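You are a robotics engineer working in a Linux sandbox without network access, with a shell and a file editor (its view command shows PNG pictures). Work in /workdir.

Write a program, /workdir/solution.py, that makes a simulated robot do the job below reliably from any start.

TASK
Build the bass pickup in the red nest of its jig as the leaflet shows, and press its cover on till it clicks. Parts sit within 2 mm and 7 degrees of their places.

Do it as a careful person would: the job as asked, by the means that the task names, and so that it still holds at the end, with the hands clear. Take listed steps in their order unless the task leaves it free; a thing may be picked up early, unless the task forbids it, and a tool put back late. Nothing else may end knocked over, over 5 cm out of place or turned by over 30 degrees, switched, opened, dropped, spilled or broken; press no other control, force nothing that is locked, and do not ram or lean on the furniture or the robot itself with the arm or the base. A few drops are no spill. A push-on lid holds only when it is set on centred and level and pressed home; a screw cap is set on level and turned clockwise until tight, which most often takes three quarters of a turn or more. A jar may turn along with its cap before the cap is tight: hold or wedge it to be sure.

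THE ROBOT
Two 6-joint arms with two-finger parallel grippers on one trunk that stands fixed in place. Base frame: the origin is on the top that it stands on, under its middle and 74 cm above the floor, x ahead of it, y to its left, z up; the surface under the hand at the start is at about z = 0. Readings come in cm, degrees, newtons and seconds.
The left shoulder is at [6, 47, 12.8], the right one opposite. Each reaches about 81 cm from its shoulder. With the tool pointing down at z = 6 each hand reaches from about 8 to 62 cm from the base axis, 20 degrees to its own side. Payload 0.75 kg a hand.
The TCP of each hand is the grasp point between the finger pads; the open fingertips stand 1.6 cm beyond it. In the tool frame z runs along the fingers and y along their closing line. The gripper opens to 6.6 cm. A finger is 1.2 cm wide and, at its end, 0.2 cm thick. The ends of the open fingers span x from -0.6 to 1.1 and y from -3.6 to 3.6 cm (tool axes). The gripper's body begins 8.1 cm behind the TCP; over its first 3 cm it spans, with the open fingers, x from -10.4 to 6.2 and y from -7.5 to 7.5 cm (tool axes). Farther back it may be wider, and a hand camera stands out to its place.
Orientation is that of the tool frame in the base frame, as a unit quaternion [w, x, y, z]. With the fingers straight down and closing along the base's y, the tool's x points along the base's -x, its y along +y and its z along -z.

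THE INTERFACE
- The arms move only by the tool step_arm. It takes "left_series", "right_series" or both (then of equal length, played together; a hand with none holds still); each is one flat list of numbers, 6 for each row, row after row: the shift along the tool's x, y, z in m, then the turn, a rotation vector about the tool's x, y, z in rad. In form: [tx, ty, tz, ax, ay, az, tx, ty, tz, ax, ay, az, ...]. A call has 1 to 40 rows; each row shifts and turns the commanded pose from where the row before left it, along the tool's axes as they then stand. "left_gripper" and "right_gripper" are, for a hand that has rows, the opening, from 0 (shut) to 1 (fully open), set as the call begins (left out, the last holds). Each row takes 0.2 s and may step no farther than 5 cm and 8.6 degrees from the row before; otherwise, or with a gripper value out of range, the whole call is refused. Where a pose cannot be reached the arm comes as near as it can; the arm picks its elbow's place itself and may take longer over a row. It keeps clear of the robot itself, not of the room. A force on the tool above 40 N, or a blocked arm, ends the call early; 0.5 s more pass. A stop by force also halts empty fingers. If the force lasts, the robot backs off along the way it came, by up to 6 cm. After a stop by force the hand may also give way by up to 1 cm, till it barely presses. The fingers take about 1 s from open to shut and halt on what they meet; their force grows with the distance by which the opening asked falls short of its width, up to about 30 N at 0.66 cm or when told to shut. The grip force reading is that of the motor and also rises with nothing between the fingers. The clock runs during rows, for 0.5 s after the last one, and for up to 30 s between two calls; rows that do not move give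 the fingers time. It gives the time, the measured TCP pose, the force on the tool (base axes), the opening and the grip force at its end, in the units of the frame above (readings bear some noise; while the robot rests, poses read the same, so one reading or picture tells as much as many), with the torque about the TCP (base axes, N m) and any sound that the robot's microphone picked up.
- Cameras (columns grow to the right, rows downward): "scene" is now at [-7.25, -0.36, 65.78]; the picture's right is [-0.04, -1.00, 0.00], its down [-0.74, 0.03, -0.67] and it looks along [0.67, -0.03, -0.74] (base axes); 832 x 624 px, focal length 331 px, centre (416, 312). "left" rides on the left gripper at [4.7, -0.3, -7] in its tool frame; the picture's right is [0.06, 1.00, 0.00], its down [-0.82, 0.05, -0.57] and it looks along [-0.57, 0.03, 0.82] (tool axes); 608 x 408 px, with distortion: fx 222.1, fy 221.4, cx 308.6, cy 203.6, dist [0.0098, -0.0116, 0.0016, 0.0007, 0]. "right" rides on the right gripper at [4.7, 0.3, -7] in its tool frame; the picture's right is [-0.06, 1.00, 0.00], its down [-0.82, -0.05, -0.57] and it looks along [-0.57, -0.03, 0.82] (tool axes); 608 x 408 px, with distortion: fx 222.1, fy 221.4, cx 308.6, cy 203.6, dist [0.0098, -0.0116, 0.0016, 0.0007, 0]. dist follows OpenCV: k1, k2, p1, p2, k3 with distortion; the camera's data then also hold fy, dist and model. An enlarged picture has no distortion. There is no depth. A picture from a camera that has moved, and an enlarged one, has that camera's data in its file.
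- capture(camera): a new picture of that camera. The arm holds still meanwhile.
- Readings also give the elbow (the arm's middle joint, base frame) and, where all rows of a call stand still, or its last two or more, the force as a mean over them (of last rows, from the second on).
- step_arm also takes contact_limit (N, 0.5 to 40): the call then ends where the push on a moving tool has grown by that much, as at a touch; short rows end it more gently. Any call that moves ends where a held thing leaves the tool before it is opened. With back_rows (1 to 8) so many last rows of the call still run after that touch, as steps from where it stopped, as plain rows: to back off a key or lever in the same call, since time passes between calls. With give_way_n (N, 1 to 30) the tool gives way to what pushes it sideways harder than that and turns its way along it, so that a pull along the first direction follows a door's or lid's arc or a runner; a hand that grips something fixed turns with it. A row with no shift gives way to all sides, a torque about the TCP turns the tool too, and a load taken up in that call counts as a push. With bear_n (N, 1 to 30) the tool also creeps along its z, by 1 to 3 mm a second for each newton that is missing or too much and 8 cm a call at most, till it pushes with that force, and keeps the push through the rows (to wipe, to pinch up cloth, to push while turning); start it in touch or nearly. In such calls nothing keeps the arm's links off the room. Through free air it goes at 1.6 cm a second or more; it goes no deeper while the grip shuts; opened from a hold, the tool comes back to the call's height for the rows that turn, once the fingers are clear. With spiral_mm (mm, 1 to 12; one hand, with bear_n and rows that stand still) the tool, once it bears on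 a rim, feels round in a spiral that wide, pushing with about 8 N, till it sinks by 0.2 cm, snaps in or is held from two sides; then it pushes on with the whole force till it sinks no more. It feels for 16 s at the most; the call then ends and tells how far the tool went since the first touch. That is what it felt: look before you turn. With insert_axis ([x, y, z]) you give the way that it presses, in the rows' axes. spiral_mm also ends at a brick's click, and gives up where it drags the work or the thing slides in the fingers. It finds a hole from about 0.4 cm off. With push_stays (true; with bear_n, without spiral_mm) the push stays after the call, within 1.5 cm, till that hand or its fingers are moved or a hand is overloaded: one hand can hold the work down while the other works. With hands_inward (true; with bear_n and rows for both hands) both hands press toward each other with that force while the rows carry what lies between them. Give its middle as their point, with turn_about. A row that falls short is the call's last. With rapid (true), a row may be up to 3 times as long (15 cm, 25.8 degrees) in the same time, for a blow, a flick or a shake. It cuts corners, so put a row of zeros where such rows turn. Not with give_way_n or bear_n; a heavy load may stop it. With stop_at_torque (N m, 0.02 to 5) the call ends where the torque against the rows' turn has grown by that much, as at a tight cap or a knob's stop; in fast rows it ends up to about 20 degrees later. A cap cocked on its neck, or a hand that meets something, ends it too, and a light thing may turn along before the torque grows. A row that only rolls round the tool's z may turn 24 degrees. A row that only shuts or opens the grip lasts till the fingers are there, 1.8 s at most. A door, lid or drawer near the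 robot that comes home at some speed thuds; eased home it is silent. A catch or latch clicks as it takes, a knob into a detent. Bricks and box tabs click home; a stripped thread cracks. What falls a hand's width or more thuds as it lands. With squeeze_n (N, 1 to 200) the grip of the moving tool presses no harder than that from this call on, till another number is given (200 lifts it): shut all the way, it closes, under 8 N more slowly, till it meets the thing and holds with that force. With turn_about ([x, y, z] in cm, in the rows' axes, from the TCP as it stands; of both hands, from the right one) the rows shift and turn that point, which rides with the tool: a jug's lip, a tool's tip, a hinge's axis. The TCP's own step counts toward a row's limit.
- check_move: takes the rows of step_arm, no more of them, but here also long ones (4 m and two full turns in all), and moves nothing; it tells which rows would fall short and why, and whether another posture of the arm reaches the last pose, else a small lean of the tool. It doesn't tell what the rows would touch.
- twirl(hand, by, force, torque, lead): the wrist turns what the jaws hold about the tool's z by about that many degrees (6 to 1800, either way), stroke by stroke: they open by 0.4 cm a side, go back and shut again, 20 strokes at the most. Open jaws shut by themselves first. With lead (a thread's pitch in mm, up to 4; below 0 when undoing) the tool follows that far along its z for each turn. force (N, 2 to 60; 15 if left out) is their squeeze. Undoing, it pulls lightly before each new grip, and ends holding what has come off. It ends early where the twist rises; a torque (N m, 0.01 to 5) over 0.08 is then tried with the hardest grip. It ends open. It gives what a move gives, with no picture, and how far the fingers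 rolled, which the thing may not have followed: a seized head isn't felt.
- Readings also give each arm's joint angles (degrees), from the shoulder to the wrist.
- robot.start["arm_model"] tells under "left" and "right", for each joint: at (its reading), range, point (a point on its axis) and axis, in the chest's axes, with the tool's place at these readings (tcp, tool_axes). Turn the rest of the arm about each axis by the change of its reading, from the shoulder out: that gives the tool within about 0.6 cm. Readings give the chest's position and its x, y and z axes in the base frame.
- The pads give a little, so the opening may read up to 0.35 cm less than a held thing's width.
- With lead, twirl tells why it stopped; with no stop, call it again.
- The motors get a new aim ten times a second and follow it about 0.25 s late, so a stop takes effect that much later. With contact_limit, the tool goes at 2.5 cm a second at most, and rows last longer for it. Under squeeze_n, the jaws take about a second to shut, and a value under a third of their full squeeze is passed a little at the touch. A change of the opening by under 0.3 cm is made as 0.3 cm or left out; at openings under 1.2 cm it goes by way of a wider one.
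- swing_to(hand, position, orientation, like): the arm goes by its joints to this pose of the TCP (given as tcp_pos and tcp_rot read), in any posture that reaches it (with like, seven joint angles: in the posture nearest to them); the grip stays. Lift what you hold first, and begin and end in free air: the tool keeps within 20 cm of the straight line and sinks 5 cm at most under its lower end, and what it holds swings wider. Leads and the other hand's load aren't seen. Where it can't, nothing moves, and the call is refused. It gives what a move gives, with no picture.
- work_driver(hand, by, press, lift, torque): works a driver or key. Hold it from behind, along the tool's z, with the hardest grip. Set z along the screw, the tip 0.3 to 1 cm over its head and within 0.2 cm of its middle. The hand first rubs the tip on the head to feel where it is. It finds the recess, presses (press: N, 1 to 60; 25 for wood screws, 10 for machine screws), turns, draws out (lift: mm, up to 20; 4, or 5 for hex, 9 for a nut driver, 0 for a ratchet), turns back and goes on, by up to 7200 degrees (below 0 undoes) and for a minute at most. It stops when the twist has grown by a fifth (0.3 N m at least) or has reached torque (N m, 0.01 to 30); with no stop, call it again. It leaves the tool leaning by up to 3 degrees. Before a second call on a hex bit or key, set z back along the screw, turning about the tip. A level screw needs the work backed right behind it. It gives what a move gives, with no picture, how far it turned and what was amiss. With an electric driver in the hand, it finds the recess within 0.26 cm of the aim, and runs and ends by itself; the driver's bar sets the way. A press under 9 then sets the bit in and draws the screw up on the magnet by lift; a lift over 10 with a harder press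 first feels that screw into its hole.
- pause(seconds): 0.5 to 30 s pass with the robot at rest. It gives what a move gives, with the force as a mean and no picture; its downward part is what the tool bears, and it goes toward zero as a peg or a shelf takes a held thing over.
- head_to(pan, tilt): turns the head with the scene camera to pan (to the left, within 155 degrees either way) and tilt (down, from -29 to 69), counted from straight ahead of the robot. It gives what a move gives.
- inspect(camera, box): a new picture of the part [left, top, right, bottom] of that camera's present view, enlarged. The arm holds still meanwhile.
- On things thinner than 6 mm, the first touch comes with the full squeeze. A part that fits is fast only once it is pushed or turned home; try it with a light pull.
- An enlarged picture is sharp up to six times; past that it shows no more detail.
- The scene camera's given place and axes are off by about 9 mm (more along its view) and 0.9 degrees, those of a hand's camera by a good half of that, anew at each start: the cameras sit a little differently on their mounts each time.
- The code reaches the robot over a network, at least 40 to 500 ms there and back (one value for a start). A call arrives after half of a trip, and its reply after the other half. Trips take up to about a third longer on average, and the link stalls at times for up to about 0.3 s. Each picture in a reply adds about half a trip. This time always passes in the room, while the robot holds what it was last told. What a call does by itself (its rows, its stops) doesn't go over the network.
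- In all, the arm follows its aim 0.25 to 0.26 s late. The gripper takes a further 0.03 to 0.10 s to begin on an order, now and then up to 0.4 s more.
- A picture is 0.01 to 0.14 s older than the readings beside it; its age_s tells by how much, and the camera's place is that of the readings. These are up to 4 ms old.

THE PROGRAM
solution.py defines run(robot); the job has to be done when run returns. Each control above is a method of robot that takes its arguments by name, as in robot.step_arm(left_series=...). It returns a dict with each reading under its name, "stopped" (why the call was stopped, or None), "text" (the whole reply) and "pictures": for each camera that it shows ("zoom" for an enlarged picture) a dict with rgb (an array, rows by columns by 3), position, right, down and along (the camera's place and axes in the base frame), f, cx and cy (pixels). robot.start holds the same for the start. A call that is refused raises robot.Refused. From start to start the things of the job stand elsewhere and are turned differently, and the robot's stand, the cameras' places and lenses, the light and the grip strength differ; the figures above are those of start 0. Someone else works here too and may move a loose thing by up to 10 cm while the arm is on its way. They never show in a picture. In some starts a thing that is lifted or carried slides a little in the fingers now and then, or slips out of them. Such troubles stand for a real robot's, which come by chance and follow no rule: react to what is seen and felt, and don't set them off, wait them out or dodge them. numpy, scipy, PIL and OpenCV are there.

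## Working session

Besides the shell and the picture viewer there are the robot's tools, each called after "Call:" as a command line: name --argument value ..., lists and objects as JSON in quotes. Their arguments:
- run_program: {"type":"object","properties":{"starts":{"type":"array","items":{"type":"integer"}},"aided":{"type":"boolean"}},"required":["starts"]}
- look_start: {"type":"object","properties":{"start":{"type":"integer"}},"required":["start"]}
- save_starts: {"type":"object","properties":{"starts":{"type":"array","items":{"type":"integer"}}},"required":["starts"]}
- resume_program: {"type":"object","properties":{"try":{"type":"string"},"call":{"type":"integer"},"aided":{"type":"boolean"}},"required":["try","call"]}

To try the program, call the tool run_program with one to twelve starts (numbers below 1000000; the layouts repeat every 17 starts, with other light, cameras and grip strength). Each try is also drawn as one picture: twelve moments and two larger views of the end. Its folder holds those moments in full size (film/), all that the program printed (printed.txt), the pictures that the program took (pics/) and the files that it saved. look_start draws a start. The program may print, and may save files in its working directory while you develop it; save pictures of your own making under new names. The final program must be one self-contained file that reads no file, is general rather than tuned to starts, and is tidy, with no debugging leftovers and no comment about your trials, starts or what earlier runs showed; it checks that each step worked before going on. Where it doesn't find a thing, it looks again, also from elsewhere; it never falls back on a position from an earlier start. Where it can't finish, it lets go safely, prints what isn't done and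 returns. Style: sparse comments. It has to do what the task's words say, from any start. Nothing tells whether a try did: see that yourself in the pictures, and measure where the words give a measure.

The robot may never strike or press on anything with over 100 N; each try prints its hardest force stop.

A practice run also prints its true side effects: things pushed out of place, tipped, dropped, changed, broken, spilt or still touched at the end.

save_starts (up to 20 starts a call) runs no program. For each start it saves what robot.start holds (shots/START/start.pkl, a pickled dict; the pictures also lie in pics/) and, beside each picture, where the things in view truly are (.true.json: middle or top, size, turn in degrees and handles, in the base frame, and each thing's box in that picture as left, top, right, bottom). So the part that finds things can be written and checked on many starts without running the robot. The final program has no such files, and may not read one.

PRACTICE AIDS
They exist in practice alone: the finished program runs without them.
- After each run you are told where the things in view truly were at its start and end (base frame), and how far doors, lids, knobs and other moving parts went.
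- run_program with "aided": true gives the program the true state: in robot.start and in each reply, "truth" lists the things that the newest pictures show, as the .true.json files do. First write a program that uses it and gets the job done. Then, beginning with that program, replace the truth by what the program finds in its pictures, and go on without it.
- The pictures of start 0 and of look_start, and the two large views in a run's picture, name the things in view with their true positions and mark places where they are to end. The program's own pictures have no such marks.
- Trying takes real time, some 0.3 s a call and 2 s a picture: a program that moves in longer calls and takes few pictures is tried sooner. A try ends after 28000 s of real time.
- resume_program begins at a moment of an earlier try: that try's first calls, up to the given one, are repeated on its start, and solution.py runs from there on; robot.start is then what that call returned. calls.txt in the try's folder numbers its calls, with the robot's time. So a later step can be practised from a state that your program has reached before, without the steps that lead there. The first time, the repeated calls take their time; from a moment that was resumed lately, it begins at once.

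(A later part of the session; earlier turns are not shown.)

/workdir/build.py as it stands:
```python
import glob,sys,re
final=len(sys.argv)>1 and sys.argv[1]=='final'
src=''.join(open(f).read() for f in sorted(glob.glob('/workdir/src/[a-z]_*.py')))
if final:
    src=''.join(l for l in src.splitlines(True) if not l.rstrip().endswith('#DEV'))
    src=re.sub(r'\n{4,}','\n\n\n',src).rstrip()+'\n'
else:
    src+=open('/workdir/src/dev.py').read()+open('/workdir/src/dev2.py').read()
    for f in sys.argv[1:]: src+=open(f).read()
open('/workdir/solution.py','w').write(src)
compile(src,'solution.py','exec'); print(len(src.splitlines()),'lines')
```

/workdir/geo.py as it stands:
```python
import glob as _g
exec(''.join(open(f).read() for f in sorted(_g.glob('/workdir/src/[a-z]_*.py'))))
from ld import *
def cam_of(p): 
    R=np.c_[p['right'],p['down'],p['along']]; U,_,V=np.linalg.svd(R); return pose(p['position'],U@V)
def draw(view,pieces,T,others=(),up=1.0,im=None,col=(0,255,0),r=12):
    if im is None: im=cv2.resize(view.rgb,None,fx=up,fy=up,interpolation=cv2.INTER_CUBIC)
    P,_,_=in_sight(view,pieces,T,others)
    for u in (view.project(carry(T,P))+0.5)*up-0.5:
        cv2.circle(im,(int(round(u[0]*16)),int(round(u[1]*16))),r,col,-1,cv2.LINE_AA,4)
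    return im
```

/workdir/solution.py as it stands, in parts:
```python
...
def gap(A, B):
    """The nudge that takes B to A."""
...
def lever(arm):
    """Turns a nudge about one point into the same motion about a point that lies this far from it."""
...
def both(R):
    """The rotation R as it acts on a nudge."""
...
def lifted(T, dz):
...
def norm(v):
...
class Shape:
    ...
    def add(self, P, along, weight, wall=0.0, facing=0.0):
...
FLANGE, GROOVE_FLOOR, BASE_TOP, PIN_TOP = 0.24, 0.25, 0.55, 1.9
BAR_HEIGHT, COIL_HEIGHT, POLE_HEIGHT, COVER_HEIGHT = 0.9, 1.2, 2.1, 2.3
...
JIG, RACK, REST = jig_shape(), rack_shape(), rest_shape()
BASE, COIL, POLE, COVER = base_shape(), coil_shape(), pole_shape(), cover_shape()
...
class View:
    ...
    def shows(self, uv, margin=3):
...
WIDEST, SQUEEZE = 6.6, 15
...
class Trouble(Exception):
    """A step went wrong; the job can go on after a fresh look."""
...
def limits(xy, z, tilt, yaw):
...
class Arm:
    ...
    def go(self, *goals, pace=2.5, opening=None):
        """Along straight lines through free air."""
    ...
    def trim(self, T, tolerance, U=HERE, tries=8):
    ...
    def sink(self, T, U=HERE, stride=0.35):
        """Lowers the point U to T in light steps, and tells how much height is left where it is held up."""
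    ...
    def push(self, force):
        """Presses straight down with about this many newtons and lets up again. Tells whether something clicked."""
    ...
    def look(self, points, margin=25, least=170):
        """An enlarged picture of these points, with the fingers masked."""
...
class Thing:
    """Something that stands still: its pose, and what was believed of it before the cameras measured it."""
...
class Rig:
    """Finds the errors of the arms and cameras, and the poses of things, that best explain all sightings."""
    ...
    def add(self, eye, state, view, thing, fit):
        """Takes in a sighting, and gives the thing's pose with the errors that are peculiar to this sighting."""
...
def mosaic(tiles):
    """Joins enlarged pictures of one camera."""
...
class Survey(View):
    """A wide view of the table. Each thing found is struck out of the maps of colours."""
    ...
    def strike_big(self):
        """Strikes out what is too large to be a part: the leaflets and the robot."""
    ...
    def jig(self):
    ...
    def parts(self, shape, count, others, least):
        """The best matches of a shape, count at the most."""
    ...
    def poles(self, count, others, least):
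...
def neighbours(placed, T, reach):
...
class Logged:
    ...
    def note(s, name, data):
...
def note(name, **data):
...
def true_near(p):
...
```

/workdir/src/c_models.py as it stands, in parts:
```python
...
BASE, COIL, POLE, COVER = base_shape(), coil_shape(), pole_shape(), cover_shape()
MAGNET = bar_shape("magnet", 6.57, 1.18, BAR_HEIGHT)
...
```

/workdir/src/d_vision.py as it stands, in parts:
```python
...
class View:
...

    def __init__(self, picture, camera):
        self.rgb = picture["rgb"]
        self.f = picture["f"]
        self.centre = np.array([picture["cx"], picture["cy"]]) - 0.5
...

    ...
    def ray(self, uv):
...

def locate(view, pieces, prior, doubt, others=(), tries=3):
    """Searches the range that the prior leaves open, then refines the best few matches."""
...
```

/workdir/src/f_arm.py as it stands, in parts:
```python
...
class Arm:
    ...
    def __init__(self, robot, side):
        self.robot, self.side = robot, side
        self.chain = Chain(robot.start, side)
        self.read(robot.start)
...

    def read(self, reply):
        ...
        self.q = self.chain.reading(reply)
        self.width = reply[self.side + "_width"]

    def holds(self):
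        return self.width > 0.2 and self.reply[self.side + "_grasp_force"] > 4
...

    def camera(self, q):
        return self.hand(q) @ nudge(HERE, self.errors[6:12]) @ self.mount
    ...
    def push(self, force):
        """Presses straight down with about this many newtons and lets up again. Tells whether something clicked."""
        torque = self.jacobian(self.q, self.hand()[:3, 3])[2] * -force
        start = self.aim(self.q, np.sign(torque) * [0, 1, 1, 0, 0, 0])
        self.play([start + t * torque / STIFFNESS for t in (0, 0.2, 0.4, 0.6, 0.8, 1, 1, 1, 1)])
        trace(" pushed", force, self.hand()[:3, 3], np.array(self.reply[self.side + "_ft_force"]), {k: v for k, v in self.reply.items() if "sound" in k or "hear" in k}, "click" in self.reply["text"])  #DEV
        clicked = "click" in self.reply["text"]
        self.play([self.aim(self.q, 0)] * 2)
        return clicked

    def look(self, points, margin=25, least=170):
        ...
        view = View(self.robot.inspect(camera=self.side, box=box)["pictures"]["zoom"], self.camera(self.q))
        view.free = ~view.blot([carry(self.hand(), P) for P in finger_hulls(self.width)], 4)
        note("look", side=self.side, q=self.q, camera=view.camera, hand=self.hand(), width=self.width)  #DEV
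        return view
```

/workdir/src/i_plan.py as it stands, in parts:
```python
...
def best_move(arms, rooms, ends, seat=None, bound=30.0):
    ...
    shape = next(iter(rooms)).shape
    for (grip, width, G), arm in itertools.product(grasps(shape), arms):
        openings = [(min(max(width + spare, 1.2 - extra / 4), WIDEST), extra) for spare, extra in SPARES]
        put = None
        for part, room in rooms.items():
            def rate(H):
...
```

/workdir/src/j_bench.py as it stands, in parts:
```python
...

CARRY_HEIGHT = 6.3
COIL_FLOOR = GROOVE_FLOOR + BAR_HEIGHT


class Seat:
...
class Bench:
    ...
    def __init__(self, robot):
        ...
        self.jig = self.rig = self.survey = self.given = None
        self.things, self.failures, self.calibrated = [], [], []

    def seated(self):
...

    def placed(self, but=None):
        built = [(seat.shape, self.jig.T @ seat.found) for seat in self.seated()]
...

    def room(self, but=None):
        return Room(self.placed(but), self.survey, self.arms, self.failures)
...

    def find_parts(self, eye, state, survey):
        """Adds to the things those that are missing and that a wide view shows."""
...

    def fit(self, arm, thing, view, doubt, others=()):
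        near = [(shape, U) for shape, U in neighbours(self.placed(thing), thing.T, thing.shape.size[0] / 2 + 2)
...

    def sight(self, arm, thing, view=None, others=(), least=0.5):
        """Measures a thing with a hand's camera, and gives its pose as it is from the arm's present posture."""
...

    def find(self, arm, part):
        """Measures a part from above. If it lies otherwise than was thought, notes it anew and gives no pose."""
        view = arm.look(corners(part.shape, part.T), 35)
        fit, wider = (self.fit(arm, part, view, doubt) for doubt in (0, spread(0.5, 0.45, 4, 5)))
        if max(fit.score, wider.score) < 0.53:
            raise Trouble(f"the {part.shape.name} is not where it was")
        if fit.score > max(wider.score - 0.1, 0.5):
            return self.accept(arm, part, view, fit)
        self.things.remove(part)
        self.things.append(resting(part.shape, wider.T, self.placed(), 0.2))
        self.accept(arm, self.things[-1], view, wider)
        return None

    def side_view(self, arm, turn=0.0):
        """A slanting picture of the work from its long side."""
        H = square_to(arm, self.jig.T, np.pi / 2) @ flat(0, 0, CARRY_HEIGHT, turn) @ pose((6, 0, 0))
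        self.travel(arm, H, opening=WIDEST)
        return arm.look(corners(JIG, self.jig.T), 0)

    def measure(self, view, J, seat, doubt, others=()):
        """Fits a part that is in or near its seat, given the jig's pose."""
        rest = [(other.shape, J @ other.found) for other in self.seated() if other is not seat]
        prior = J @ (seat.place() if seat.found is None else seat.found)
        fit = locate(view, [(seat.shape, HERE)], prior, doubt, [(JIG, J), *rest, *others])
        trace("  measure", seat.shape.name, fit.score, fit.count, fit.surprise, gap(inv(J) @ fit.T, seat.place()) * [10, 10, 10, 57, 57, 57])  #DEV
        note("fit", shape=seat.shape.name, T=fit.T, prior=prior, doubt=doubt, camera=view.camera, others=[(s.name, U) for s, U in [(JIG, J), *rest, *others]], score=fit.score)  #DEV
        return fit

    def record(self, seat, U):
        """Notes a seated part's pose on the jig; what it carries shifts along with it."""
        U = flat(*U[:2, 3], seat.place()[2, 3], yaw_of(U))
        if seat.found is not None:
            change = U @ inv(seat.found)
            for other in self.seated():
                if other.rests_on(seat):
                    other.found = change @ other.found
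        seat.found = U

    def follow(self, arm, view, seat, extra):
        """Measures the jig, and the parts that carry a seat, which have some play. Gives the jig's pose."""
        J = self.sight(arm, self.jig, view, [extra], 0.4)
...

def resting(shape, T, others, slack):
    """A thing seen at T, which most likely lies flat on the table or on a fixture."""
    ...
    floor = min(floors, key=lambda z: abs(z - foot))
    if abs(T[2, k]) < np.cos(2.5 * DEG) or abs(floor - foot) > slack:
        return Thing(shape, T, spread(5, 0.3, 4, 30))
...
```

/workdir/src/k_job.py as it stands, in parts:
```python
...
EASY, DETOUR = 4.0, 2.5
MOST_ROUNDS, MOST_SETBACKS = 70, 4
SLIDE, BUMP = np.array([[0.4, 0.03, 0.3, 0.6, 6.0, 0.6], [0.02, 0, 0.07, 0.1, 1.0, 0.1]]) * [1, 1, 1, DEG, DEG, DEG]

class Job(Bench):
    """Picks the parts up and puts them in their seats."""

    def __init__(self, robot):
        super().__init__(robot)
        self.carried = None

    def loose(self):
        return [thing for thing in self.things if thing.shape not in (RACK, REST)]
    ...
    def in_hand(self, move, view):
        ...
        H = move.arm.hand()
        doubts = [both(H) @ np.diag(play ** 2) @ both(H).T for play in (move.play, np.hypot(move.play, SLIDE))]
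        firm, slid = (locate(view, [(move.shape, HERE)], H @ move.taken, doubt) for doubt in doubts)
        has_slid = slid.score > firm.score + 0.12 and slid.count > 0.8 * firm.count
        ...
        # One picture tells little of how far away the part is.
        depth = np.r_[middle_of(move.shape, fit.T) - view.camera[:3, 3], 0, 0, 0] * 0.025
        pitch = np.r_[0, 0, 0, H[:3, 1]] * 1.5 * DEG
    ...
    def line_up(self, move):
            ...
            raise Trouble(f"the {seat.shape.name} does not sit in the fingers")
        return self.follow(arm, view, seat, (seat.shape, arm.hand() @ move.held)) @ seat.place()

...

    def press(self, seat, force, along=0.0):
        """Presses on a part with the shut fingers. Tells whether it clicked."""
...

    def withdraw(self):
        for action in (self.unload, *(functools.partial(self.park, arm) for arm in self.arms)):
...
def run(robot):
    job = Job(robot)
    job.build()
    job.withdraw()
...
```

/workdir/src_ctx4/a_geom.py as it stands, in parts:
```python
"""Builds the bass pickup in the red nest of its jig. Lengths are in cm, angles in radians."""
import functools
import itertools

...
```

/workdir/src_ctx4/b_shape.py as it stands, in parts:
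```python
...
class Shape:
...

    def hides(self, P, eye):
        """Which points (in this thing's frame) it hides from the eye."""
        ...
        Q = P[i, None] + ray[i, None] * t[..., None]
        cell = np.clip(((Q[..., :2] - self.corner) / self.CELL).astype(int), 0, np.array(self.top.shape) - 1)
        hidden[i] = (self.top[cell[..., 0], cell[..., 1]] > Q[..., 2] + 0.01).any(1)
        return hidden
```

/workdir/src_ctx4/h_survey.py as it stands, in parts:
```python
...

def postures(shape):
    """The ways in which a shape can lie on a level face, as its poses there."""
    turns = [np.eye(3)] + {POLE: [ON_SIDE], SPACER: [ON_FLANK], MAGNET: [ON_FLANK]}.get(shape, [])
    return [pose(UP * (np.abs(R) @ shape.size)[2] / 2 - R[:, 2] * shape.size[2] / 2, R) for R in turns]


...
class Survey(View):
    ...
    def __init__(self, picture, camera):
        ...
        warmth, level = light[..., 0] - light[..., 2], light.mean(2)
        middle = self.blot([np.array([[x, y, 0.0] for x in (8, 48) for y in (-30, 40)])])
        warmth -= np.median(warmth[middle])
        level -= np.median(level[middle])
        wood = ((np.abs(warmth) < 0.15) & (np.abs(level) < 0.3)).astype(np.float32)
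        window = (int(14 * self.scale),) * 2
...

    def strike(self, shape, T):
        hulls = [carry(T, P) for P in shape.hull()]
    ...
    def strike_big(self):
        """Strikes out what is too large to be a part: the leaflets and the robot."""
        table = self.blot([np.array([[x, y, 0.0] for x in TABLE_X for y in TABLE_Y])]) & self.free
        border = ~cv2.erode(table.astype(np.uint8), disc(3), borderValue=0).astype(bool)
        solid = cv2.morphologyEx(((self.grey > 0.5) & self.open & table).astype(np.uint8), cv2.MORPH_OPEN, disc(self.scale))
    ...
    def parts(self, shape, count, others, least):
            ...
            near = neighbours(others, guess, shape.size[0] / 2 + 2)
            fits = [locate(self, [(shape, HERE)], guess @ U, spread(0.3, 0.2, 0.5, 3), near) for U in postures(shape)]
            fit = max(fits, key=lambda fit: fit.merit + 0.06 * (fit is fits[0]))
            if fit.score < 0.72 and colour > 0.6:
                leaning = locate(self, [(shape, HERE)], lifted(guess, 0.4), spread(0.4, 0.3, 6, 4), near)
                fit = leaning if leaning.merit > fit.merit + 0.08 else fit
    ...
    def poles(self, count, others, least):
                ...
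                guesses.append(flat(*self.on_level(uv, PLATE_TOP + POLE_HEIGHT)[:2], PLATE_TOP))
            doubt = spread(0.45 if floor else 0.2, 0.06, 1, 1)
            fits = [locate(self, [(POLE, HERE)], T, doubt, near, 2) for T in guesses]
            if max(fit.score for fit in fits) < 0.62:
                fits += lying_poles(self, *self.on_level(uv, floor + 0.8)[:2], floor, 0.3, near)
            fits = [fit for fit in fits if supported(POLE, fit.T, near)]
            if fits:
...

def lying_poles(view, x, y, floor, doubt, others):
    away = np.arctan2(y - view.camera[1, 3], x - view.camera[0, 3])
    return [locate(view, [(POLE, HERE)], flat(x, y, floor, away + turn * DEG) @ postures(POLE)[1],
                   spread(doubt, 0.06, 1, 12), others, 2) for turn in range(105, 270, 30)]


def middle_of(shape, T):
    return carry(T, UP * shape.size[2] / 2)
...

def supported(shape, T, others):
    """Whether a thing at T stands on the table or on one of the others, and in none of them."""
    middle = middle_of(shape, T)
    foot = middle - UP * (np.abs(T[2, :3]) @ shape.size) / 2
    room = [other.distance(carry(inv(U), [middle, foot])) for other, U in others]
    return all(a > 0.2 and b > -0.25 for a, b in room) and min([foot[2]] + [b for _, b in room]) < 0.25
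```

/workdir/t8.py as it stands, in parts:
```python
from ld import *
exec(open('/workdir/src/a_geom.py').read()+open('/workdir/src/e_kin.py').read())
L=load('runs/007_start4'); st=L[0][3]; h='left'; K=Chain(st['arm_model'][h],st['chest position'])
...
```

```bash
cd /workdir && cp -r src src_ctx5 && python3 - <<'E'
def edit(p, *pairs):
    s=open(p).read()
    for a,b in pairs:
        assert s.count(a)==1,(p,a,s.count(a))
        s=s.replace(a,b)
    open(p,'w').write(s)

edit('src/b_shape.py', ('''    def hides(self, P, eye):''','''    def height_at(self, P):
        cell = np.clip(((P[..., :2] - self.corner) / self.CELL).astype(int), 0, np.array(self.top.shape) - 1)
        return self.top[cell[..., 0], cell[..., 1]]

    def hides(self, P, eye):'''),
('''        cell = np.clip(((Q[..., :2] - self.corner) / self.CELL).astype(int), 0, np.array(self.top.shape) - 1)
        hidden[i] = (self.top[cell[..., 0], cell[..., 1]] > Q[..., 2] + 0.01).any(1)''','''        hidden[i] = (self.height_at(Q) > Q[..., 2] + 0.01).any(1)'''))

edit('src/d_vision.py', ("def locate(view, pieces, prior, doubt, others=(), tries=3):","def locate(view, pieces, prior, doubt, others=(), tries=5):"))

edit('src/f_arm.py',
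('''        self.robot, self.side = robot, side
        self.chain''','''        self.robot, self.side, self.heard_click = robot, side, False
        self.chain'''),
('''        self.width = reply[self.side + "_width"]
''','''        self.width = reply[self.side + "_width"]
        self.heard_click |= any(word in str(reply.get("heard")) for word in ("snap", "click"))
'''),
('''        """Presses straight down with about this many newtons and lets up again. Tells whether something clicked."""''','''        """Presses straight down with about this many newtons, or up to the robot's own limit, and lets up again."""'''),
('''        self.play([start + t * torque / STIFFNESS for t in (0, 0.2, 0.4, 0.6, 0.8, 1, 1, 1, 1)])
        trace(" pushed", force, self.hand()[:3, 3], np.array(self.reply[self.side + "_ft_force"]), {k: v for k, v in self.reply.items() if "sound" in k or "hear" in k}, "click" in self.reply["text"])  #DEV
        clicked = "click" in self.reply["text"]
        self.play([self.aim(self.q, 0)] * 2)
        return clicked
''','''        with contextlib.suppress(Trouble):
            self.play([start + t * torque / STIFFNESS for t in (0, 0.2, 0.4, 0.6, 0.8, 1, 1, 1, 1)])
        trace(" pushed", force, self.hand()[:3, 3], np.array(self.reply[self.side + "_ft_force"]), self.heard_click, self.reply["stopped"])  #DEV
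        self.play([self.aim(self.q, 0)] * 2)
'''),
('''        view.free = ~view.blot([carry(self.hand(), P) for P in finger_hulls(self.width)], 4)
''','''        view.free = ~view.blot(self.finger_hulls(), 4)
'''),
('''    def camera(self, q):''','''    def finger_hulls(self):
        return [carry(self.hand(), P) for P in finger_hulls(self.width)]

    def camera(self, q):'''))
edit('src/a_geom.py', ("import functools\n","import contextlib\nimport functools\n"))

edit('src/i_plan.py',
('''    for (grip, width, G), arm in itertools.product(grasps(shape), arms):
''','''    for (grip, width, G), arm in itertools.product(grasps(shape), arms):
        if seat and lean_of(G) > 40 * DEG:
            continue
'''))

edit('src/h_survey.py',
('''    def __init__(self, picture, camera):
        super().__init__(picture, camera)
''','''    def __init__(self, picture, camera, hulls=()):
        super().__init__(picture, camera)
        self.free = ~self.blot(hulls, 8)
'''),
('''        middle = self.blot([np.array([[x, y, 0.0] for x in (8, 48) for y in (-30, 40)])])
''','''        middle = self.on_table((8, 48), (-30, 40))
'''),
('''        wood = ((np.abs(warmth) < 0.15) & (np.abs(level) < 0.3)).astype(np.float32)''','''        wood = ((np.abs(warmth) < 0.15) & (np.abs(level) < 0.3) & self.free).astype(np.float32)'''),
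('''    def strike(self, shape, T):''','''    def on_table(self, xs, ys):
        """The pixels that show a rectangle of the table."""
        uv = np.stack(np.meshgrid(*(np.arange(n, dtype=np.float32) for n in self.size)), -1)
        x, y, _ = np.moveaxis(self.on_level(uv, 0), -1, 0)
        return (x > xs[0]) & (x < xs[1]) & (y > ys[0]) & (y < ys[1]) & (self.ray(uv)[..., 2] < 0) & self.free

    def strike(self, shape, T):'''),
('''        table = self.blot([np.array([[x, y, 0.0] for x in TABLE_X for y in TABLE_Y])]) & self.free
''','''        table = self.on_table(TABLE_X, TABLE_Y)
'''),
('''            doubt = spread(0.45 if floor else 0.2, 0.06, 1, 1)
            fits = [locate(self, [(POLE, HERE)], T, doubt, near, 2) for T in guesses]
            if max(fit.score for fit in fits) < 0.62:
                fits += lying_poles(self, *self.on_level(uv, floor + 0.8)[:2], floor, 0.3, near)
''','''            fits = [locate(self, [(POLE, HERE)], T, spread(0.45 if floor else 0.2, 0.06, 1, 1), near, 2) for T in guesses]
            if max(fit.score for fit in fits) < 0.62:
                guesses = lies(POLE, flat(*self.on_level(uv, floor + 0.8)[:2], floor), self)[1:]
                fits += [locate(self, [(POLE, HERE)], T, spread(0.3, 0.06, 1, 12), near, 3) for T in guesses]
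'''),
('''def lying_poles(view, x, y, floor, doubt, others):
    away = np.arctan2(y - view.camera[1, 3], x - view.camera[0, 3])
    return [locate(view, [(POLE, HERE)], flat(x, y, floor, away + turn * DEG) @ postures(POLE)[1],
                   spread(doubt, 0.06, 1, 12), others, 2) for turn in range(105, 270, 30)]


''',''),
('''def postures(shape):
    """The ways in which a shape can lie on a level face, as its poses there."""
    turns = [np.eye(3)] + {POLE: [ON_SIDE], SPACER: [ON_FLANK], MAGNET: [ON_FLANK]}.get(shape, [])
    return [pose(UP * (np.abs(R) @ shape.size)[2] / 2 - R[:, 2] * shape.size[2] / 2, R) for R in turns]
''','''def lies(shape, spot, view):
    """The poses in which a shape may lie at a level spot, the upright one first."""
    toward = about_z(yaw_of(pose(R=np.outer(view.camera[:3, 3] - spot[:3, 3], [1, 0, 0]))) - yaw_of(spot))
    fallen = {POLE: [toward @ about_z(turn * DEG) @ ON_SIDE for turn in range(-75, 90, 30)], SPACER: [ON_FLANK], MAGNET: [ON_FLANK]}
    return [spot @ pose(UP * (np.abs(R) @ shape.size)[2] / 2 - R[:, 2] * shape.size[2] / 2, R)
            for R in [np.eye(3), *fallen.get(shape, [])]]
'''.replace('''    toward = about_z(yaw_of(pose(R=np.outer(view.camera[:3, 3] - spot[:3, 3], [1, 0, 0]))) - yaw_of(spot))
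    fallen = {POLE: [toward @ about_z(turn * DEG) @ ON_SIDE for turn in range(-75, 90, 30)], SPACER: [ON_FLANK], MAGNET: [ON_FLANK]}
''','''    x, y, _ = carry(inv(spot), view.camera[:3, 3])
    fallen = {SPACER: [ON_FLANK], MAGNET: [ON_FLANK],
              POLE: [about_z(np.arctan2(y, x) + turn * DEG) @ ON_SIDE for turn in range(-75, 90, 30)]}
''')),
('''            fits = [locate(self, [(shape, HERE)], guess @ U, spread(0.3, 0.2, 0.5, 3), near) for U in postures(shape)]''',
 '''            fits = [locate(self, [(shape, HERE)], T, spread(0.3, 0.2, 0.5, 3), near, 3) for T in lies(shape, guess, self)]'''),
('''spread(0.4, 0.3, 6, 4), near)''','''spread(0.4, 0.3, 6, 4), near, 3)'''),
('''def supported(shape, T, others):''','''def foot_of(shape, T):
    return middle_of(shape, T) - UP * (np.abs(T[2, :3]) @ shape.size) / 2


def sunk_in(shape, T, others):
    """How deep the lower side of a thing at T lies in the table or in others; below zero if it is above them."""
    P = carry(T, np.vstack(shape.hull(0.4)))
    depths = [other.height_at(Q := carry(inv(U), P)) - Q[:, 2] for other, U in others]
    return np.percentile(np.max([-P[:, 2], *depths], 0), 85)


def supported(shape, T, others):'''),
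('''    middle = middle_of(shape, T)
    foot = middle - UP * (np.abs(T[2, :3]) @ shape.size) / 2
    room''','''    middle, foot = middle_of(shape, T), foot_of(shape, T)
    room'''))
E
grep -n "postures\|lying_poles" src/*.py sv.py; cat sv.py
```

```text
src/j_bench.py:117:        """Looks at the jig from several postures, which tells the errors of the arm's readings."""
import geo,sys,time,json
from geo import *
RUNS=['004_start17','004_start1','004_start2','007_start4','004_start5','007_start8','007_start10','004_start16']
def tiles_of(r):
    d='runs/'+r; L=load(d); E=[e for e in L if e[1]=='inspect' and e[2]['camera']=='scene'][:6]
    s=int(r.split('start')[1])%17
    truth=json.load(open(sorted(glob.glob(f'shots/{s}/pics/*scene*.true.json'))[0]))['things']
    return [pic(d,e) for e in E],truth
if __name__=='__main__':
    if len(sys.argv)>1: geo.LOG=lambda *a:print('   ',*[np.round(x,2) if not isinstance(x,str) else x for x in a])
    for r in [RUNS[int(k)] for k in sys.argv[1:]] or RUNS:
        T,truth=tiles_of(r); t0=time.time(); S=Survey(mosaic(T),cam_of(T[0])); j=S.jig()
        S.camera=flat(*j.T[:2,3],0,yaw_of(j.T))@inv(j.T)@S.camera; J=flat(*j.T[:2,3],0,yaw_of(j.T))
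        S.strike(JIG,J); S.strike_big(); placed=[(JIG,J)]; out=[]
        for shape,n in ((RACK,1),(BASE,1),(COVER,1),(COIL,2),(REST,1),(MAGNET,1),(SPACER,2)):
            for f in S.parts(shape,n,placed,0.5): placed.append((shape,f.T)); out.append((shape,f))
        t1=time.time()
        for f in S.poles(10,placed,0.5): placed.append((POLE,f.T)); out.append((POLE,f))
        o=[]
        for s,f in out:
            c=[t for t in truth if s.name.split()[-1] in t['name']]
            e=min([norm(middle_of(s,f.T)[:2]-t['centre'][:2]) for t in c],default=0)
            o.append(f"{s.name[:3]} {f.score:.2f}"+(f" T{np.degrees(lean_of(f.T)):.0f}" if lean_of(f.T)>.04 else '')+(f" z{f.T[2,3]:.1f}" if f.T[2,3]>.6 else '')+(f" BAD{middle_of(s,f.T).round(0)}" if e>3 else ''))
        print(r,f'{t1-t0:.0f}+{time.time()-t1:.0f}s jig {j.score:.2f} n={len(out)}',' | '.join(o))
        im=S.rgb.copy(); im[S.paper]=im[S.paper]*0.7; im[S.marked,2]=255
        for s,U in placed: draw(S,[(s,HERE)],U,im=im,r=10)
        cv2.imwrite(f'v/sv_{r}.png',im[:,:,::-1])
```

```bash
cd /workdir && python3 - <<'E'
def edit(p, *pairs):
    s=open(p).read()
    for a,b in pairs:
        if isinstance(a,tuple):
            i=s.index(a[0]); j=s.index(a[1],i) if a[1] else len(s); s=s[:i]+b+s[j:]
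        else:
            assert s.count(a)==1,(p,a,s.count(a))
            s=s.replace(a,b)
    open(p,'w').write(s)
open('ed.py','w').write('''def edit(p, *pairs):
    s=open(p).read()
    for a,b in pairs:
        if isinstance(a,tuple):
            i=s.index(a[0]); j=s.index(a[1],i) if a[1] else len(s); s=s[:i]+b+s[j:]
        else:
            assert s.count(a)==1,(p,a,s.count(a))
            s=s.replace(a,b)
    open(p,'w').write(s)
''')
edit('src/j_bench.py',
('''CARRY_HEIGHT = 6.3
''','''CARRY_HEIGHT = 6.3
LOOKOUTS = ((30, 12), (28, -14), (42, 26), (40, -28), (15, 22), (15, -22), (46, 0))
'''),
('''        self.things, self.failures, self.calibrated = [], [], []
''','''        self.things, self.failures, self.phantoms, self.calibrated = [], [], [], []
'''),
(('    def placed(self, but=None):','    def room('),'''    def next_seats(self):
        """The vacant seats of the step that is due."""
        return [seat for seat in self.vacant() if any(seat in step and self.vacant()[0] in step for step in self.steps)]

    def missing(self, shape):
        wanted = [RACK, REST] + [seat.shape for seat in self.vacant()]
        return wanted.count(shape) - sum(thing.shape is shape for thing in self.things)

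    def lost(self):
        return [shape for shape in (BASE, MAGNET, SPACER, COIL, POLE, COVER) if self.missing(shape) > 0]

    def built(self, J, but=None):
        return [(JIG, J)] + [(seat.shape, J @ seat.found) for seat in self.seated() if seat is not but]

    def placed(self, but=None):
        return self.built(self.jig.T) + [(thing.shape, thing.T) for thing in self.things if thing is not but]

'''),
(('    def find_parts(self','    def fit(self'),'''    def is_phantom(self, shape, T):
        """Whether close looks have twice found no such thing there."""
        return sum(other is shape and norm(middle_of(shape, T) - middle) < 1.5 for other, middle in self.phantoms) > 1

    def find_parts(self, eye, state, survey):
        """Adds to the things those that are missing and that a wide view shows."""
        survey.camera = eye.camera(state)
        for shape, T in self.placed():
            survey.strike(shape, T)
        survey.strike_big()
        sightings = []
        for shape in (RACK, BASE, COVER, COIL, REST, MAGNET, SPACER, POLE):
            if (count := self.missing(shape)) > 0:
                others, most = self.placed(), count + sum(other is shape for other, _ in self.phantoms) // 2
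                fits = survey.poles(most, others, 0.5) if shape is POLE else survey.parts(shape, most, others, 0.5)
                for fit in [fit for fit in fits if not self.is_phantom(shape, fit.T)][:count]:
                    self.things.append(resting(shape, fit.T, others, 0.35))
                    sightings.append((self.things[-1], fit))
                trace("found", shape.name, len(fits), "of", count, *[np.r_[fit.T[:3, 3], fit.score].round(1) for fit in fits])  #DEV
        for thing, fit in sightings:
            self.rig.add(eye, state, survey, thing, fit)
        survey.camera = eye.camera(state)

    def search_table(self, x, y):
        """Looks for missing parts with a hand's camera, from high over a spot."""
        arm = self.nearest_arm(flat(x, y))
        self.travel(arm, flat(x, y, 20, facing(arm, flat(x, y)) + np.pi / 2 * np.sign(y - 0.1)), opening=WIDEST)
        size = np.array(arm.lens["rgb"].shape[1::-1])
        boxes = [np.r_[size * low, size * np.add(low, 0.42)] for low in itertools.product((0.1, 0.48), (0, 0.38))]
        tiles = [self.robot.inspect(camera=arm.side, box=box.astype(int).tolist())["pictures"]["zoom"] for box in boxes]
        note("tiles", side=arm.side, camera=arm.camera(arm.q), hulls=arm.finger_hulls(), placed=[(s.name, U) for s, U in self.placed()])  #DEV
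        self.find_parts(arm, arm.q, Survey(mosaic(tiles), arm.camera(arm.q), arm.finger_hulls()))

    def search_jig(self, turn):
        """Looks for missing parts that lie anyhow on the jig."""
        arm = self.nearest_arm(self.jig.T)
        view = self.side_view(arm, 10, turn)
        J = self.follow(arm, view)
        for shape in self.lost():
            others = neighbours(self.placed(), J, 10)
            starts = [(lifted(J @ seat.place(), 0.3), spread(0.2, 0.5, 4, 3)) for seat in self.next_seats() if seat.shape is shape]
            note("rummage", shape=shape.name, J=J, camera=view.camera, starts=starts, others=[(s.name, U) for s, U in others])  #DEV
            fit = rummage(view, shape, J, starts, others)
            if fit is not None and not self.is_phantom(shape, fit.T):
                self.things.append(resting(shape, fit.T, others, 0.2))
                self.accept(arm, self.things[-1], view, fit)

    def take_stock(self):
        """Takes the hands out of the way and looks afresh at the table."""
        for arm in self.arms:
            self.park(arm)
        if self.rig is None:
            for arm in self.arms:
                self.measure_fingers(arm)
            self.rig = Rig([self.head, *self.arms])
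        self.overview()
        if self.jig is None:
            self.find_jig()
        for arm in self.arms:
            if arm not in self.calibrated:
                self.calibrate(arm)
        known, self.things = self.things, []
        self.find_parts(self.head, self.given, self.survey)
        for old in known:
            same = [new for new in self.things if new.shape is old.shape and norm(middle_of(old.shape, new.T) - middle_of(old.shape, old.T)) < 1]
            if same:
                same[0].relayed = old.relayed
            elif self.missing(old.shape) > 0:
                self.things.append(old)
        searches = [functools.partial(self.search_table, *spot) for spot in LOOKOUTS]
        searches[self.failures == []:0] = [functools.partial(self.search_jig, turn * DEG) for turn in (0, 50)]
        for search in searches:
            if self.lost():
                search()
        if self.lost():
            self.phantoms = []

'''),
('''    def sight(self, arm, thing, view=None, others=(), least=0.5):''','''    def sight(self, arm, thing, view=None, others=(), least=0.45):'''),
(('    def find(self, arm, part):','    def record('),'''    def find(self, arm, part):
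        """Measures a part from above. If it lies otherwise than was thought, notes it anew and gives no pose."""
        shape, view = part.shape, arm.look(corners(part.shape, part.T), 35)
        fit = self.fit(arm, part, view, 0)
        rivals = [self.fit(arm, part, view, spread(0.5, 0.45, 4, 5))]
        self.things.remove(part)
        if fit.score < 0.68:
            rivals += [self.fit(arm, Thing(shape, T, spread(0.5, 0.06, 1, 12)), view, 0)
                       for T in lies(shape, flat(*foot_of(shape, part.T), yaw_of(part.T)), view)]
        best = max(rivals, key=lambda rival: rival.score)
        if max(fit.score, best.score) < 0.47:
            self.phantoms.append((shape, middle_of(shape, part.T)))
            raise Trouble(f"the {shape.name} is not where it was")
        as_thought = fit.score > best.score - 0.1
        self.things.append(part if as_thought else resting(shape, best.T, self.placed(), 0.2))
        T = self.accept(arm, self.things[-1], view, fit if as_thought else best)
        return T if as_thought else None

    def side_view(self, arm, height=CARRY_HEIGHT, turn=0.0):
        """A slanting picture of the work from its long side."""
        H = square_to(arm, self.jig.T, np.pi / 2) @ flat(0, 0, height, turn) @ pose((6, 0, 0))
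        self.travel(arm, H, opening=WIDEST)
        return arm.look(corners(JIG, self.jig.T), 0 if height == CARRY_HEIGHT else 25)

    def measure(self, view, J, seat, doubt, others=()):
        """Fits a part that is in or near its seat, given the jig's pose."""
        prior = J @ (seat.place() if seat.found is None else seat.found)
        fit = locate(view, [(seat.shape, HERE)], prior, doubt, [*self.built(J, seat), *others])
        trace("  measure", seat.shape.name, fit.score, fit.count, fit.surprise, gap(inv(J) @ fit.T, seat.place()) * [10, 10, 10, 57, 57, 57])  #DEV
        note("fit", shape=seat.shape.name, T=fit.T, prior=prior, doubt=doubt, camera=view.camera, others=[(s.name, U) for s, U in [*self.built(J, seat), *others]], score=fit.score)  #DEV
        return fit

    def check(self, view, J, seat):
        """Notes a seat as filled if its part shows in it, all the way down. Gives the best fit of the part there."""
        snug, free = (self.measure(view, J, seat, doubt) for doubt in (SNUG, spread(0.15, 0.15 + seat.entry / 3, 3, 2)))
        through = shine_through(view, seat.shape, snug.T, self.built(J))
        rise = (corners(seat.shape, inv(J) @ free.T) - corners(seat.shape, seat.place()))[:, 2].max()
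        if snug.score > max(0.52, 0.42 + through / 2) and (rise < 0.15 or snug.score > free.score - 0.03):
            self.record(seat, inv(J) @ snug.T)
        trace("CHECK", seat.shape.name, seat.found is not None, snug.score, through, free.score, rise, true_near(middle_of(seat.shape, J @ seat.place())))  #DEV
        return free

    def review(self):
        """After a setback at the jig, sees whether a part has ended up in one of the seats that are due."""
        arm = self.nearest_arm(self.jig.T)
        self.park(arm)
        view = self.side_view(arm, 10)
        J = self.follow(arm, view)
        for seat in self.next_seats():
            if seat.shape is not COVER:
                self.check(view, J, seat)

'''),
(('    def follow(self','def resting('),'''    def follow(self, arm, view, seat=None, extra=()):
        """Measures the jig, and the parts that carry a seat, which have some play. Gives the jig's pose."""
        J = self.sight(arm, self.jig, view, extra, 0.4)
        J = self.jig.T if J is None else J
        for other in self.seated():
            if seat is not None and seat.carrier is not None and seat.carrier.rests_on(other):
                fit = self.measure(view, J, other, SNUG, extra)
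                if fit.score > 0.45 and fit.count > 40:
                    self.record(other, inv(J) @ fit.T)
        return J


def rummage(view, shape, J, starts, others):
    """The best match of a shape that lies anyhow on the jig at J, if there is one. starts are likely poses."""
    yaws = [0] if shape is POLE else np.arange(0, 180, 20) * DEG
    for x, y, yaw in itertools.product((-6, -2, 2, 6), (-3.5, 0, 3.5), yaws):
        for T in lies(shape, J @ flat(x, y, 0, yaw), view):
            starts = [*starts, (lifted(T, sunk_in(shape, T, others)), spread(1.0, 0.5, 7, 9))]
    found = []
    for T, doubt in starts:
        fit = locate(view, [(shape, HERE)], T, doubt, others, 2)
        if fit.score > 0.45 and fit.count > 60 and sunk_in(shape, fit.T, others) < 0.3:
            found.append((fit.score - shine_through(view, shape, fit.T, others) / 2, fit))
    evidence, fit = max(found, key=lambda item: item[0], default=(0, None))
    trace("rummage", shape.name, evidence, *([fit.score, fit.T[:3, 3], true_near(middle_of(shape, fit.T))] if fit else []))  #DEV
    return fit if evidence > 0.45 else None


'''),
('''COIL_FLOOR = GROOVE_FLOOR + BAR_HEIGHT
''','''COIL_FLOOR = GROOVE_FLOOR + BAR_HEIGHT
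SNUG = spread(0.045, 0.01, 0.1, 0.5)
'''),
(('    middle = middle_of(shape, T)\n    foot = middle[2]','    if abs(T[2, k])'),'''    middle, foot = middle_of(shape, T), foot_of(shape, T)[2]
    floors = [0] + [other.solids[0][1] for other, U in neighbours(others, T, 0.3) if other in (JIG, RACK)]
    floor = min(floors, key=lambda z: abs(z - foot))
'''))

edit('src/k_job.py',
(('MOST_ROUNDS, MOST','\n\nclass Job'),'''MOST_ROUNDS, MOST_SETBACKS = 70, 5
SLIDE, BUMP = np.array([[0.1, 0.03, 0.3, 0.6, 7.0, 0.6], [0.02, 0, 0.07, 0.1, 1.0, 0.1]]) * [1, 1, 1, DEG, DEG, DEG]
PRESSES = ((18, 0), (24, 0), (29, 0), (27, 2.5), (27, -2.5), (33, 0))
'''),
('''        self.carried = None

    def loose''','''        self.carried, self.at_jig = None, False

    def loose'''),
(('        doubts = [both(H)','        firm, slid ='),'''        about_pads = lever((H @ move.taken)[:3, 3] - carry(H, 0.4 * UP)) @ both(H)
        doubts = [about_pads @ np.diag(play ** 2) @ about_pads.T for play in (move.play, np.hypot(move.play, SLIDE))]
        doubts[1] = doubts[1] + spread(0, 0.35, 0, 0)
'''),
('''- view.camera[:3, 3], 0, 0, 0] * 0.025''','''- view.camera[:3, 3], 0, 0, 0] * 0.025 / move.shape.size[1]'''),
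('''        return self.follow(arm, view, seat, (seat.shape, arm.hand() @ move.held)) @ seat.place()''','''        return self.follow(arm, view, seat, [(seat.shape, arm.hand() @ move.held)]) @ seat.place()'''),
(('    def press(self','    def withdraw'),'''    def press(self, T, shape, force, along=0.0):
        """Presses with the shut fingers on a part at T."""
        top = T @ pose((along, 0, shape.size[2]))
        arm = self.nearest_arm(top)
        H = square_to(arm, top, 0)
        self.travel(arm, lifted(H, 2.5), opening=0)
        arm.go(lifted(H, 1.2))
        arm.trim(lifted(H, 1.2), limits(0.1, 0.3, 2, 3))
        left = arm.sink(lifted(H, -0.2)) - 0.2
        trace(" touch at", left)  #DEV
        if left < 0.5:
            arm.push(force)
        arm.go(lifted(arm.hand(), 0.8), lifted(H, 2.5))
        if not -0.15 < left < 0.5:
            raise Trouble(f"the {shape.name} is not at the height where it should be pressed")

    def press_cover(self, seat):
        for force, along in PRESSES:
            if not any(arm.heard_click for arm in self.arms):
                self.press(self.jig.T @ seat.place(), COVER, force, along)
        if not any(arm.heard_click for arm in self.arms):
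            raise Trouble("the cover does not click")
        self.record(seat, seat.place())

    def see_home(self, arm, seat):
        """Looks from the side at a part that was let go of, and gives it a light push if it has stuck on its way."""
        for pushed in (False, True):
            view = self.side_view(arm)
            fit = self.check(view, self.follow(arm, view, seat, [(seat.shape, self.jig.T @ seat.place())]), seat)
            if seat.found is not None:
                return
            off = gap(fit.T, self.jig.T @ seat.place())
            if pushed or fit.score < 0.6 or not 0.1 < off[2] < seat.entry - 0.2 or norm(off[:2]) > 0.12:
                raise Trouble(f"the {seat.shape.name} is not in its place")
            self.press(fit.T, seat.shape, 8)

    def make(self, move):
        if move.seat is None:
            return self.set_down(move)
        self.at_jig = True
        for arm in self.arms:
            arm.heard_click = False
        self.insert(move)
        if move.shape is COVER:
            self.press_cover(move.seat)
        else:
            self.see_home(move.arm, move.seat)
        self.at_jig = False

    def recover(self):
        """Sets down what a hand still holds, and finds out afresh where everything is."""
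        self.unload()
        if self.at_jig:
            self.review()
            self.at_jig = False
        self.take_stock()

    def build(self):
        """Works move by move till the job is done, or till setbacks follow each other for too long."""
        setbacks, stale, trouble = 0, True, None
        for _ in range(MOST_ROUNDS):
            if not self.vacant() or setbacks >= MOST_SETBACKS:
                break
            before = len(self.vacant())
            try:
                if stale:
                    self.recover()
                    stale = False
                move = self.next_move()
                trace("MOVE" if move.seat else "RELAY", move.shape.name, move.arm.side, move.cost, move.part.T[:3, 3].round(1), move.end[:2, 3].round(1), "G", (gap(move.G, HERE) * [1, 1, 1, 57, 57, 57])[[0, 2, 4, 5]].round(1), move.opening)  #DEV
                if self.take(move):
                    self.make(move)
                else:
                    setbacks += 0.5
            except (Trouble, self.robot.Refused) as error:
                trace("TROUBLE", error, level=0)  #DEV
                setbacks, stale, trouble = setbacks + 1, True, error
            if len(self.vacant()) < before:
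                setbacks = 0
        return trouble

'''),
(('    job.build()',None),'''    trouble = job.build()
    job.withdraw()
    if job.vacant():
        print("Not done:", ", ".join(seat.shape.name for seat in job.vacant()), "- at last,", trouble)
    else:
        print("The pickup is built, and its cover has clicked home.")
'''))
E
python3 build.py && python3 -m pyflakes solution.py 2>/dev/null | head; python3 sv.py 2>&1 | cut -c1-400
```

```text
2058 lines
004_start17 5+4s jig 0.88 n=17 rac 0.90 | bas 0.83 | cov 0.87 | coi 0.95 | coi 0.93 | res 0.63 | mag 0.95 | spa 0.84 | spa 0.79 | pol 0.74 | pol 0.73 | pol 0.70 | pol 0.70 | pol 0.69 | pol 0.68 | pol 0.67 | pol 0.64
004_start1 6+3s jig 0.88 n=16 rac 0.92 | bas 0.76 T9 | cov 0.79 | coi 0.89 | coi 0.83 | res 0.67 | mag 0.88 | spa 0.95 | spa 0.95 | pol 0.67 | pol 0.65 | pol 0.65 | pol 0.67 | pol 0.66 | pol 0.62 | pol 0.54
004_start2 5+2s jig 0.89 n=17 rac 0.94 | bas 0.89 T10 | cov 0.90 | coi 0.93 | coi 0.94 | res 0.66 | mag 0.93 | spa 0.89 | spa 0.88 | pol 0.77 z0.8 | pol 0.75 | pol 0.72 | pol 0.75 | pol 0.71 | pol 0.72 | pol 0.69 | pol 0.69
007_start4 5+4s jig 0.85 n=17 rac 0.89 | bas 0.86 | cov 0.88 | coi 0.88 | coi 0.89 | res 0.62 | mag 0.89 | spa 0.94 | spa 0.82 | pol 0.78 | pol 0.74 | pol 0.69 | pol 0.68 | pol 0.66 | pol 0.66 | pol 0.79 z0.8 | pol 0.50
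004_start5 4+4s jig 0.90 n=17 rac 0.95 | bas 0.86 | cov 0.90 | coi 0.93 | coi 0.92 | res 0.65 | mag 0.91 | spa 0.81 | spa 0.84 | pol 0.74 | pol 0.72 | pol 0.72 | pol 0.70 | pol 0.68 | pol 0.67 | pol 0.62 | pol 0.55 T90
007_start8 5+4s jig 0.86 n=17 rac 0.87 | bas 0.84 | cov 0.87 | coi 0.90 | coi 0.87 | res 0.63 | mag 0.87 | spa 0.83 | spa 0.82 | pol 0.76 | pol 0.72 | pol 0.70 | pol 0.69 | pol 0.67 | pol 0.66 | pol 0.64 | pol 0.62
007_start10 5+3s jig 0.88 n=17 rac 0.91 | bas 0.83 | cov 0.82 | coi 0.92 | coi 0.89 | res 0.69 | mag 0.87 | spa 0.95 | spa 0.87 | pol 0.74 | pol 0.70 | pol 0.70 | pol 0.70 | pol 0.67 | pol 0.59 | pol 0.51 | pol 0.54 T90
004_start16 5+4s jig 0.83 n=17 rac 0.87 | bas 0.90 | cov 0.80 | coi 0.84 | coi 0.82 | res 0.58 | mag 0.92 | spa 0.87 | spa 0.84 | pol 0.73 | pol 0.72 | pol 0.67 | pol 0.67 | pol 0.68 | pol 0.61 | pol 0.57 | pol 0.77 z0.8
```

```bash
cd /workdir && python3 - <<'E'
from ed import edit
edit('src/j_bench.py',
(('        searches = [functools','        for search in'),'''        searches = [functools.partial(self.search_jig, turn * DEG) for turn in (0, 50)]
        searches += [functools.partial(self.search_table, *spot) for spot in LOOKOUTS]
'''))
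E
python3 build.py && python3 pl.py 6 0 2>&1 | cut -c1-700
```

```text
2058 lines
007_start10 [33.95 -2.14 -0.  ] 17
bas l 0.8 L-8 | mag r 0.0 | spa r 0.1 | spa r 0.3 | coi r 0.1 | coi l 2.2 L-8 | pol r 1.3 | pol r 1.3 | pol r 1.7 | pol l 1.7 L-8 | pol r 1.3 | pol r 1.7 L-8 | pol l 1.7 L-8 | pol r 1.8 L-8 | cov r 0.1
004_start17 [32.92 12.79 -0.  ] 17
bas l 0.0 | mag l 0.8 | spa l 0.7 | spa l 3.4 L-35 | coi l 0.0 | coi l 1.4 | pol l 1.3 | pol l 1.3 | pol l 1.3 | pol l 1.7 L-8 | pol r 2.4 L-25 | pol l 2.7 L-25 | pol l 2.9 L-35 | RELAY pol r 2.2 L35 [61. -5.]>[16.  3.] | pol l 1.3 | cov r 3.2 L-35
```

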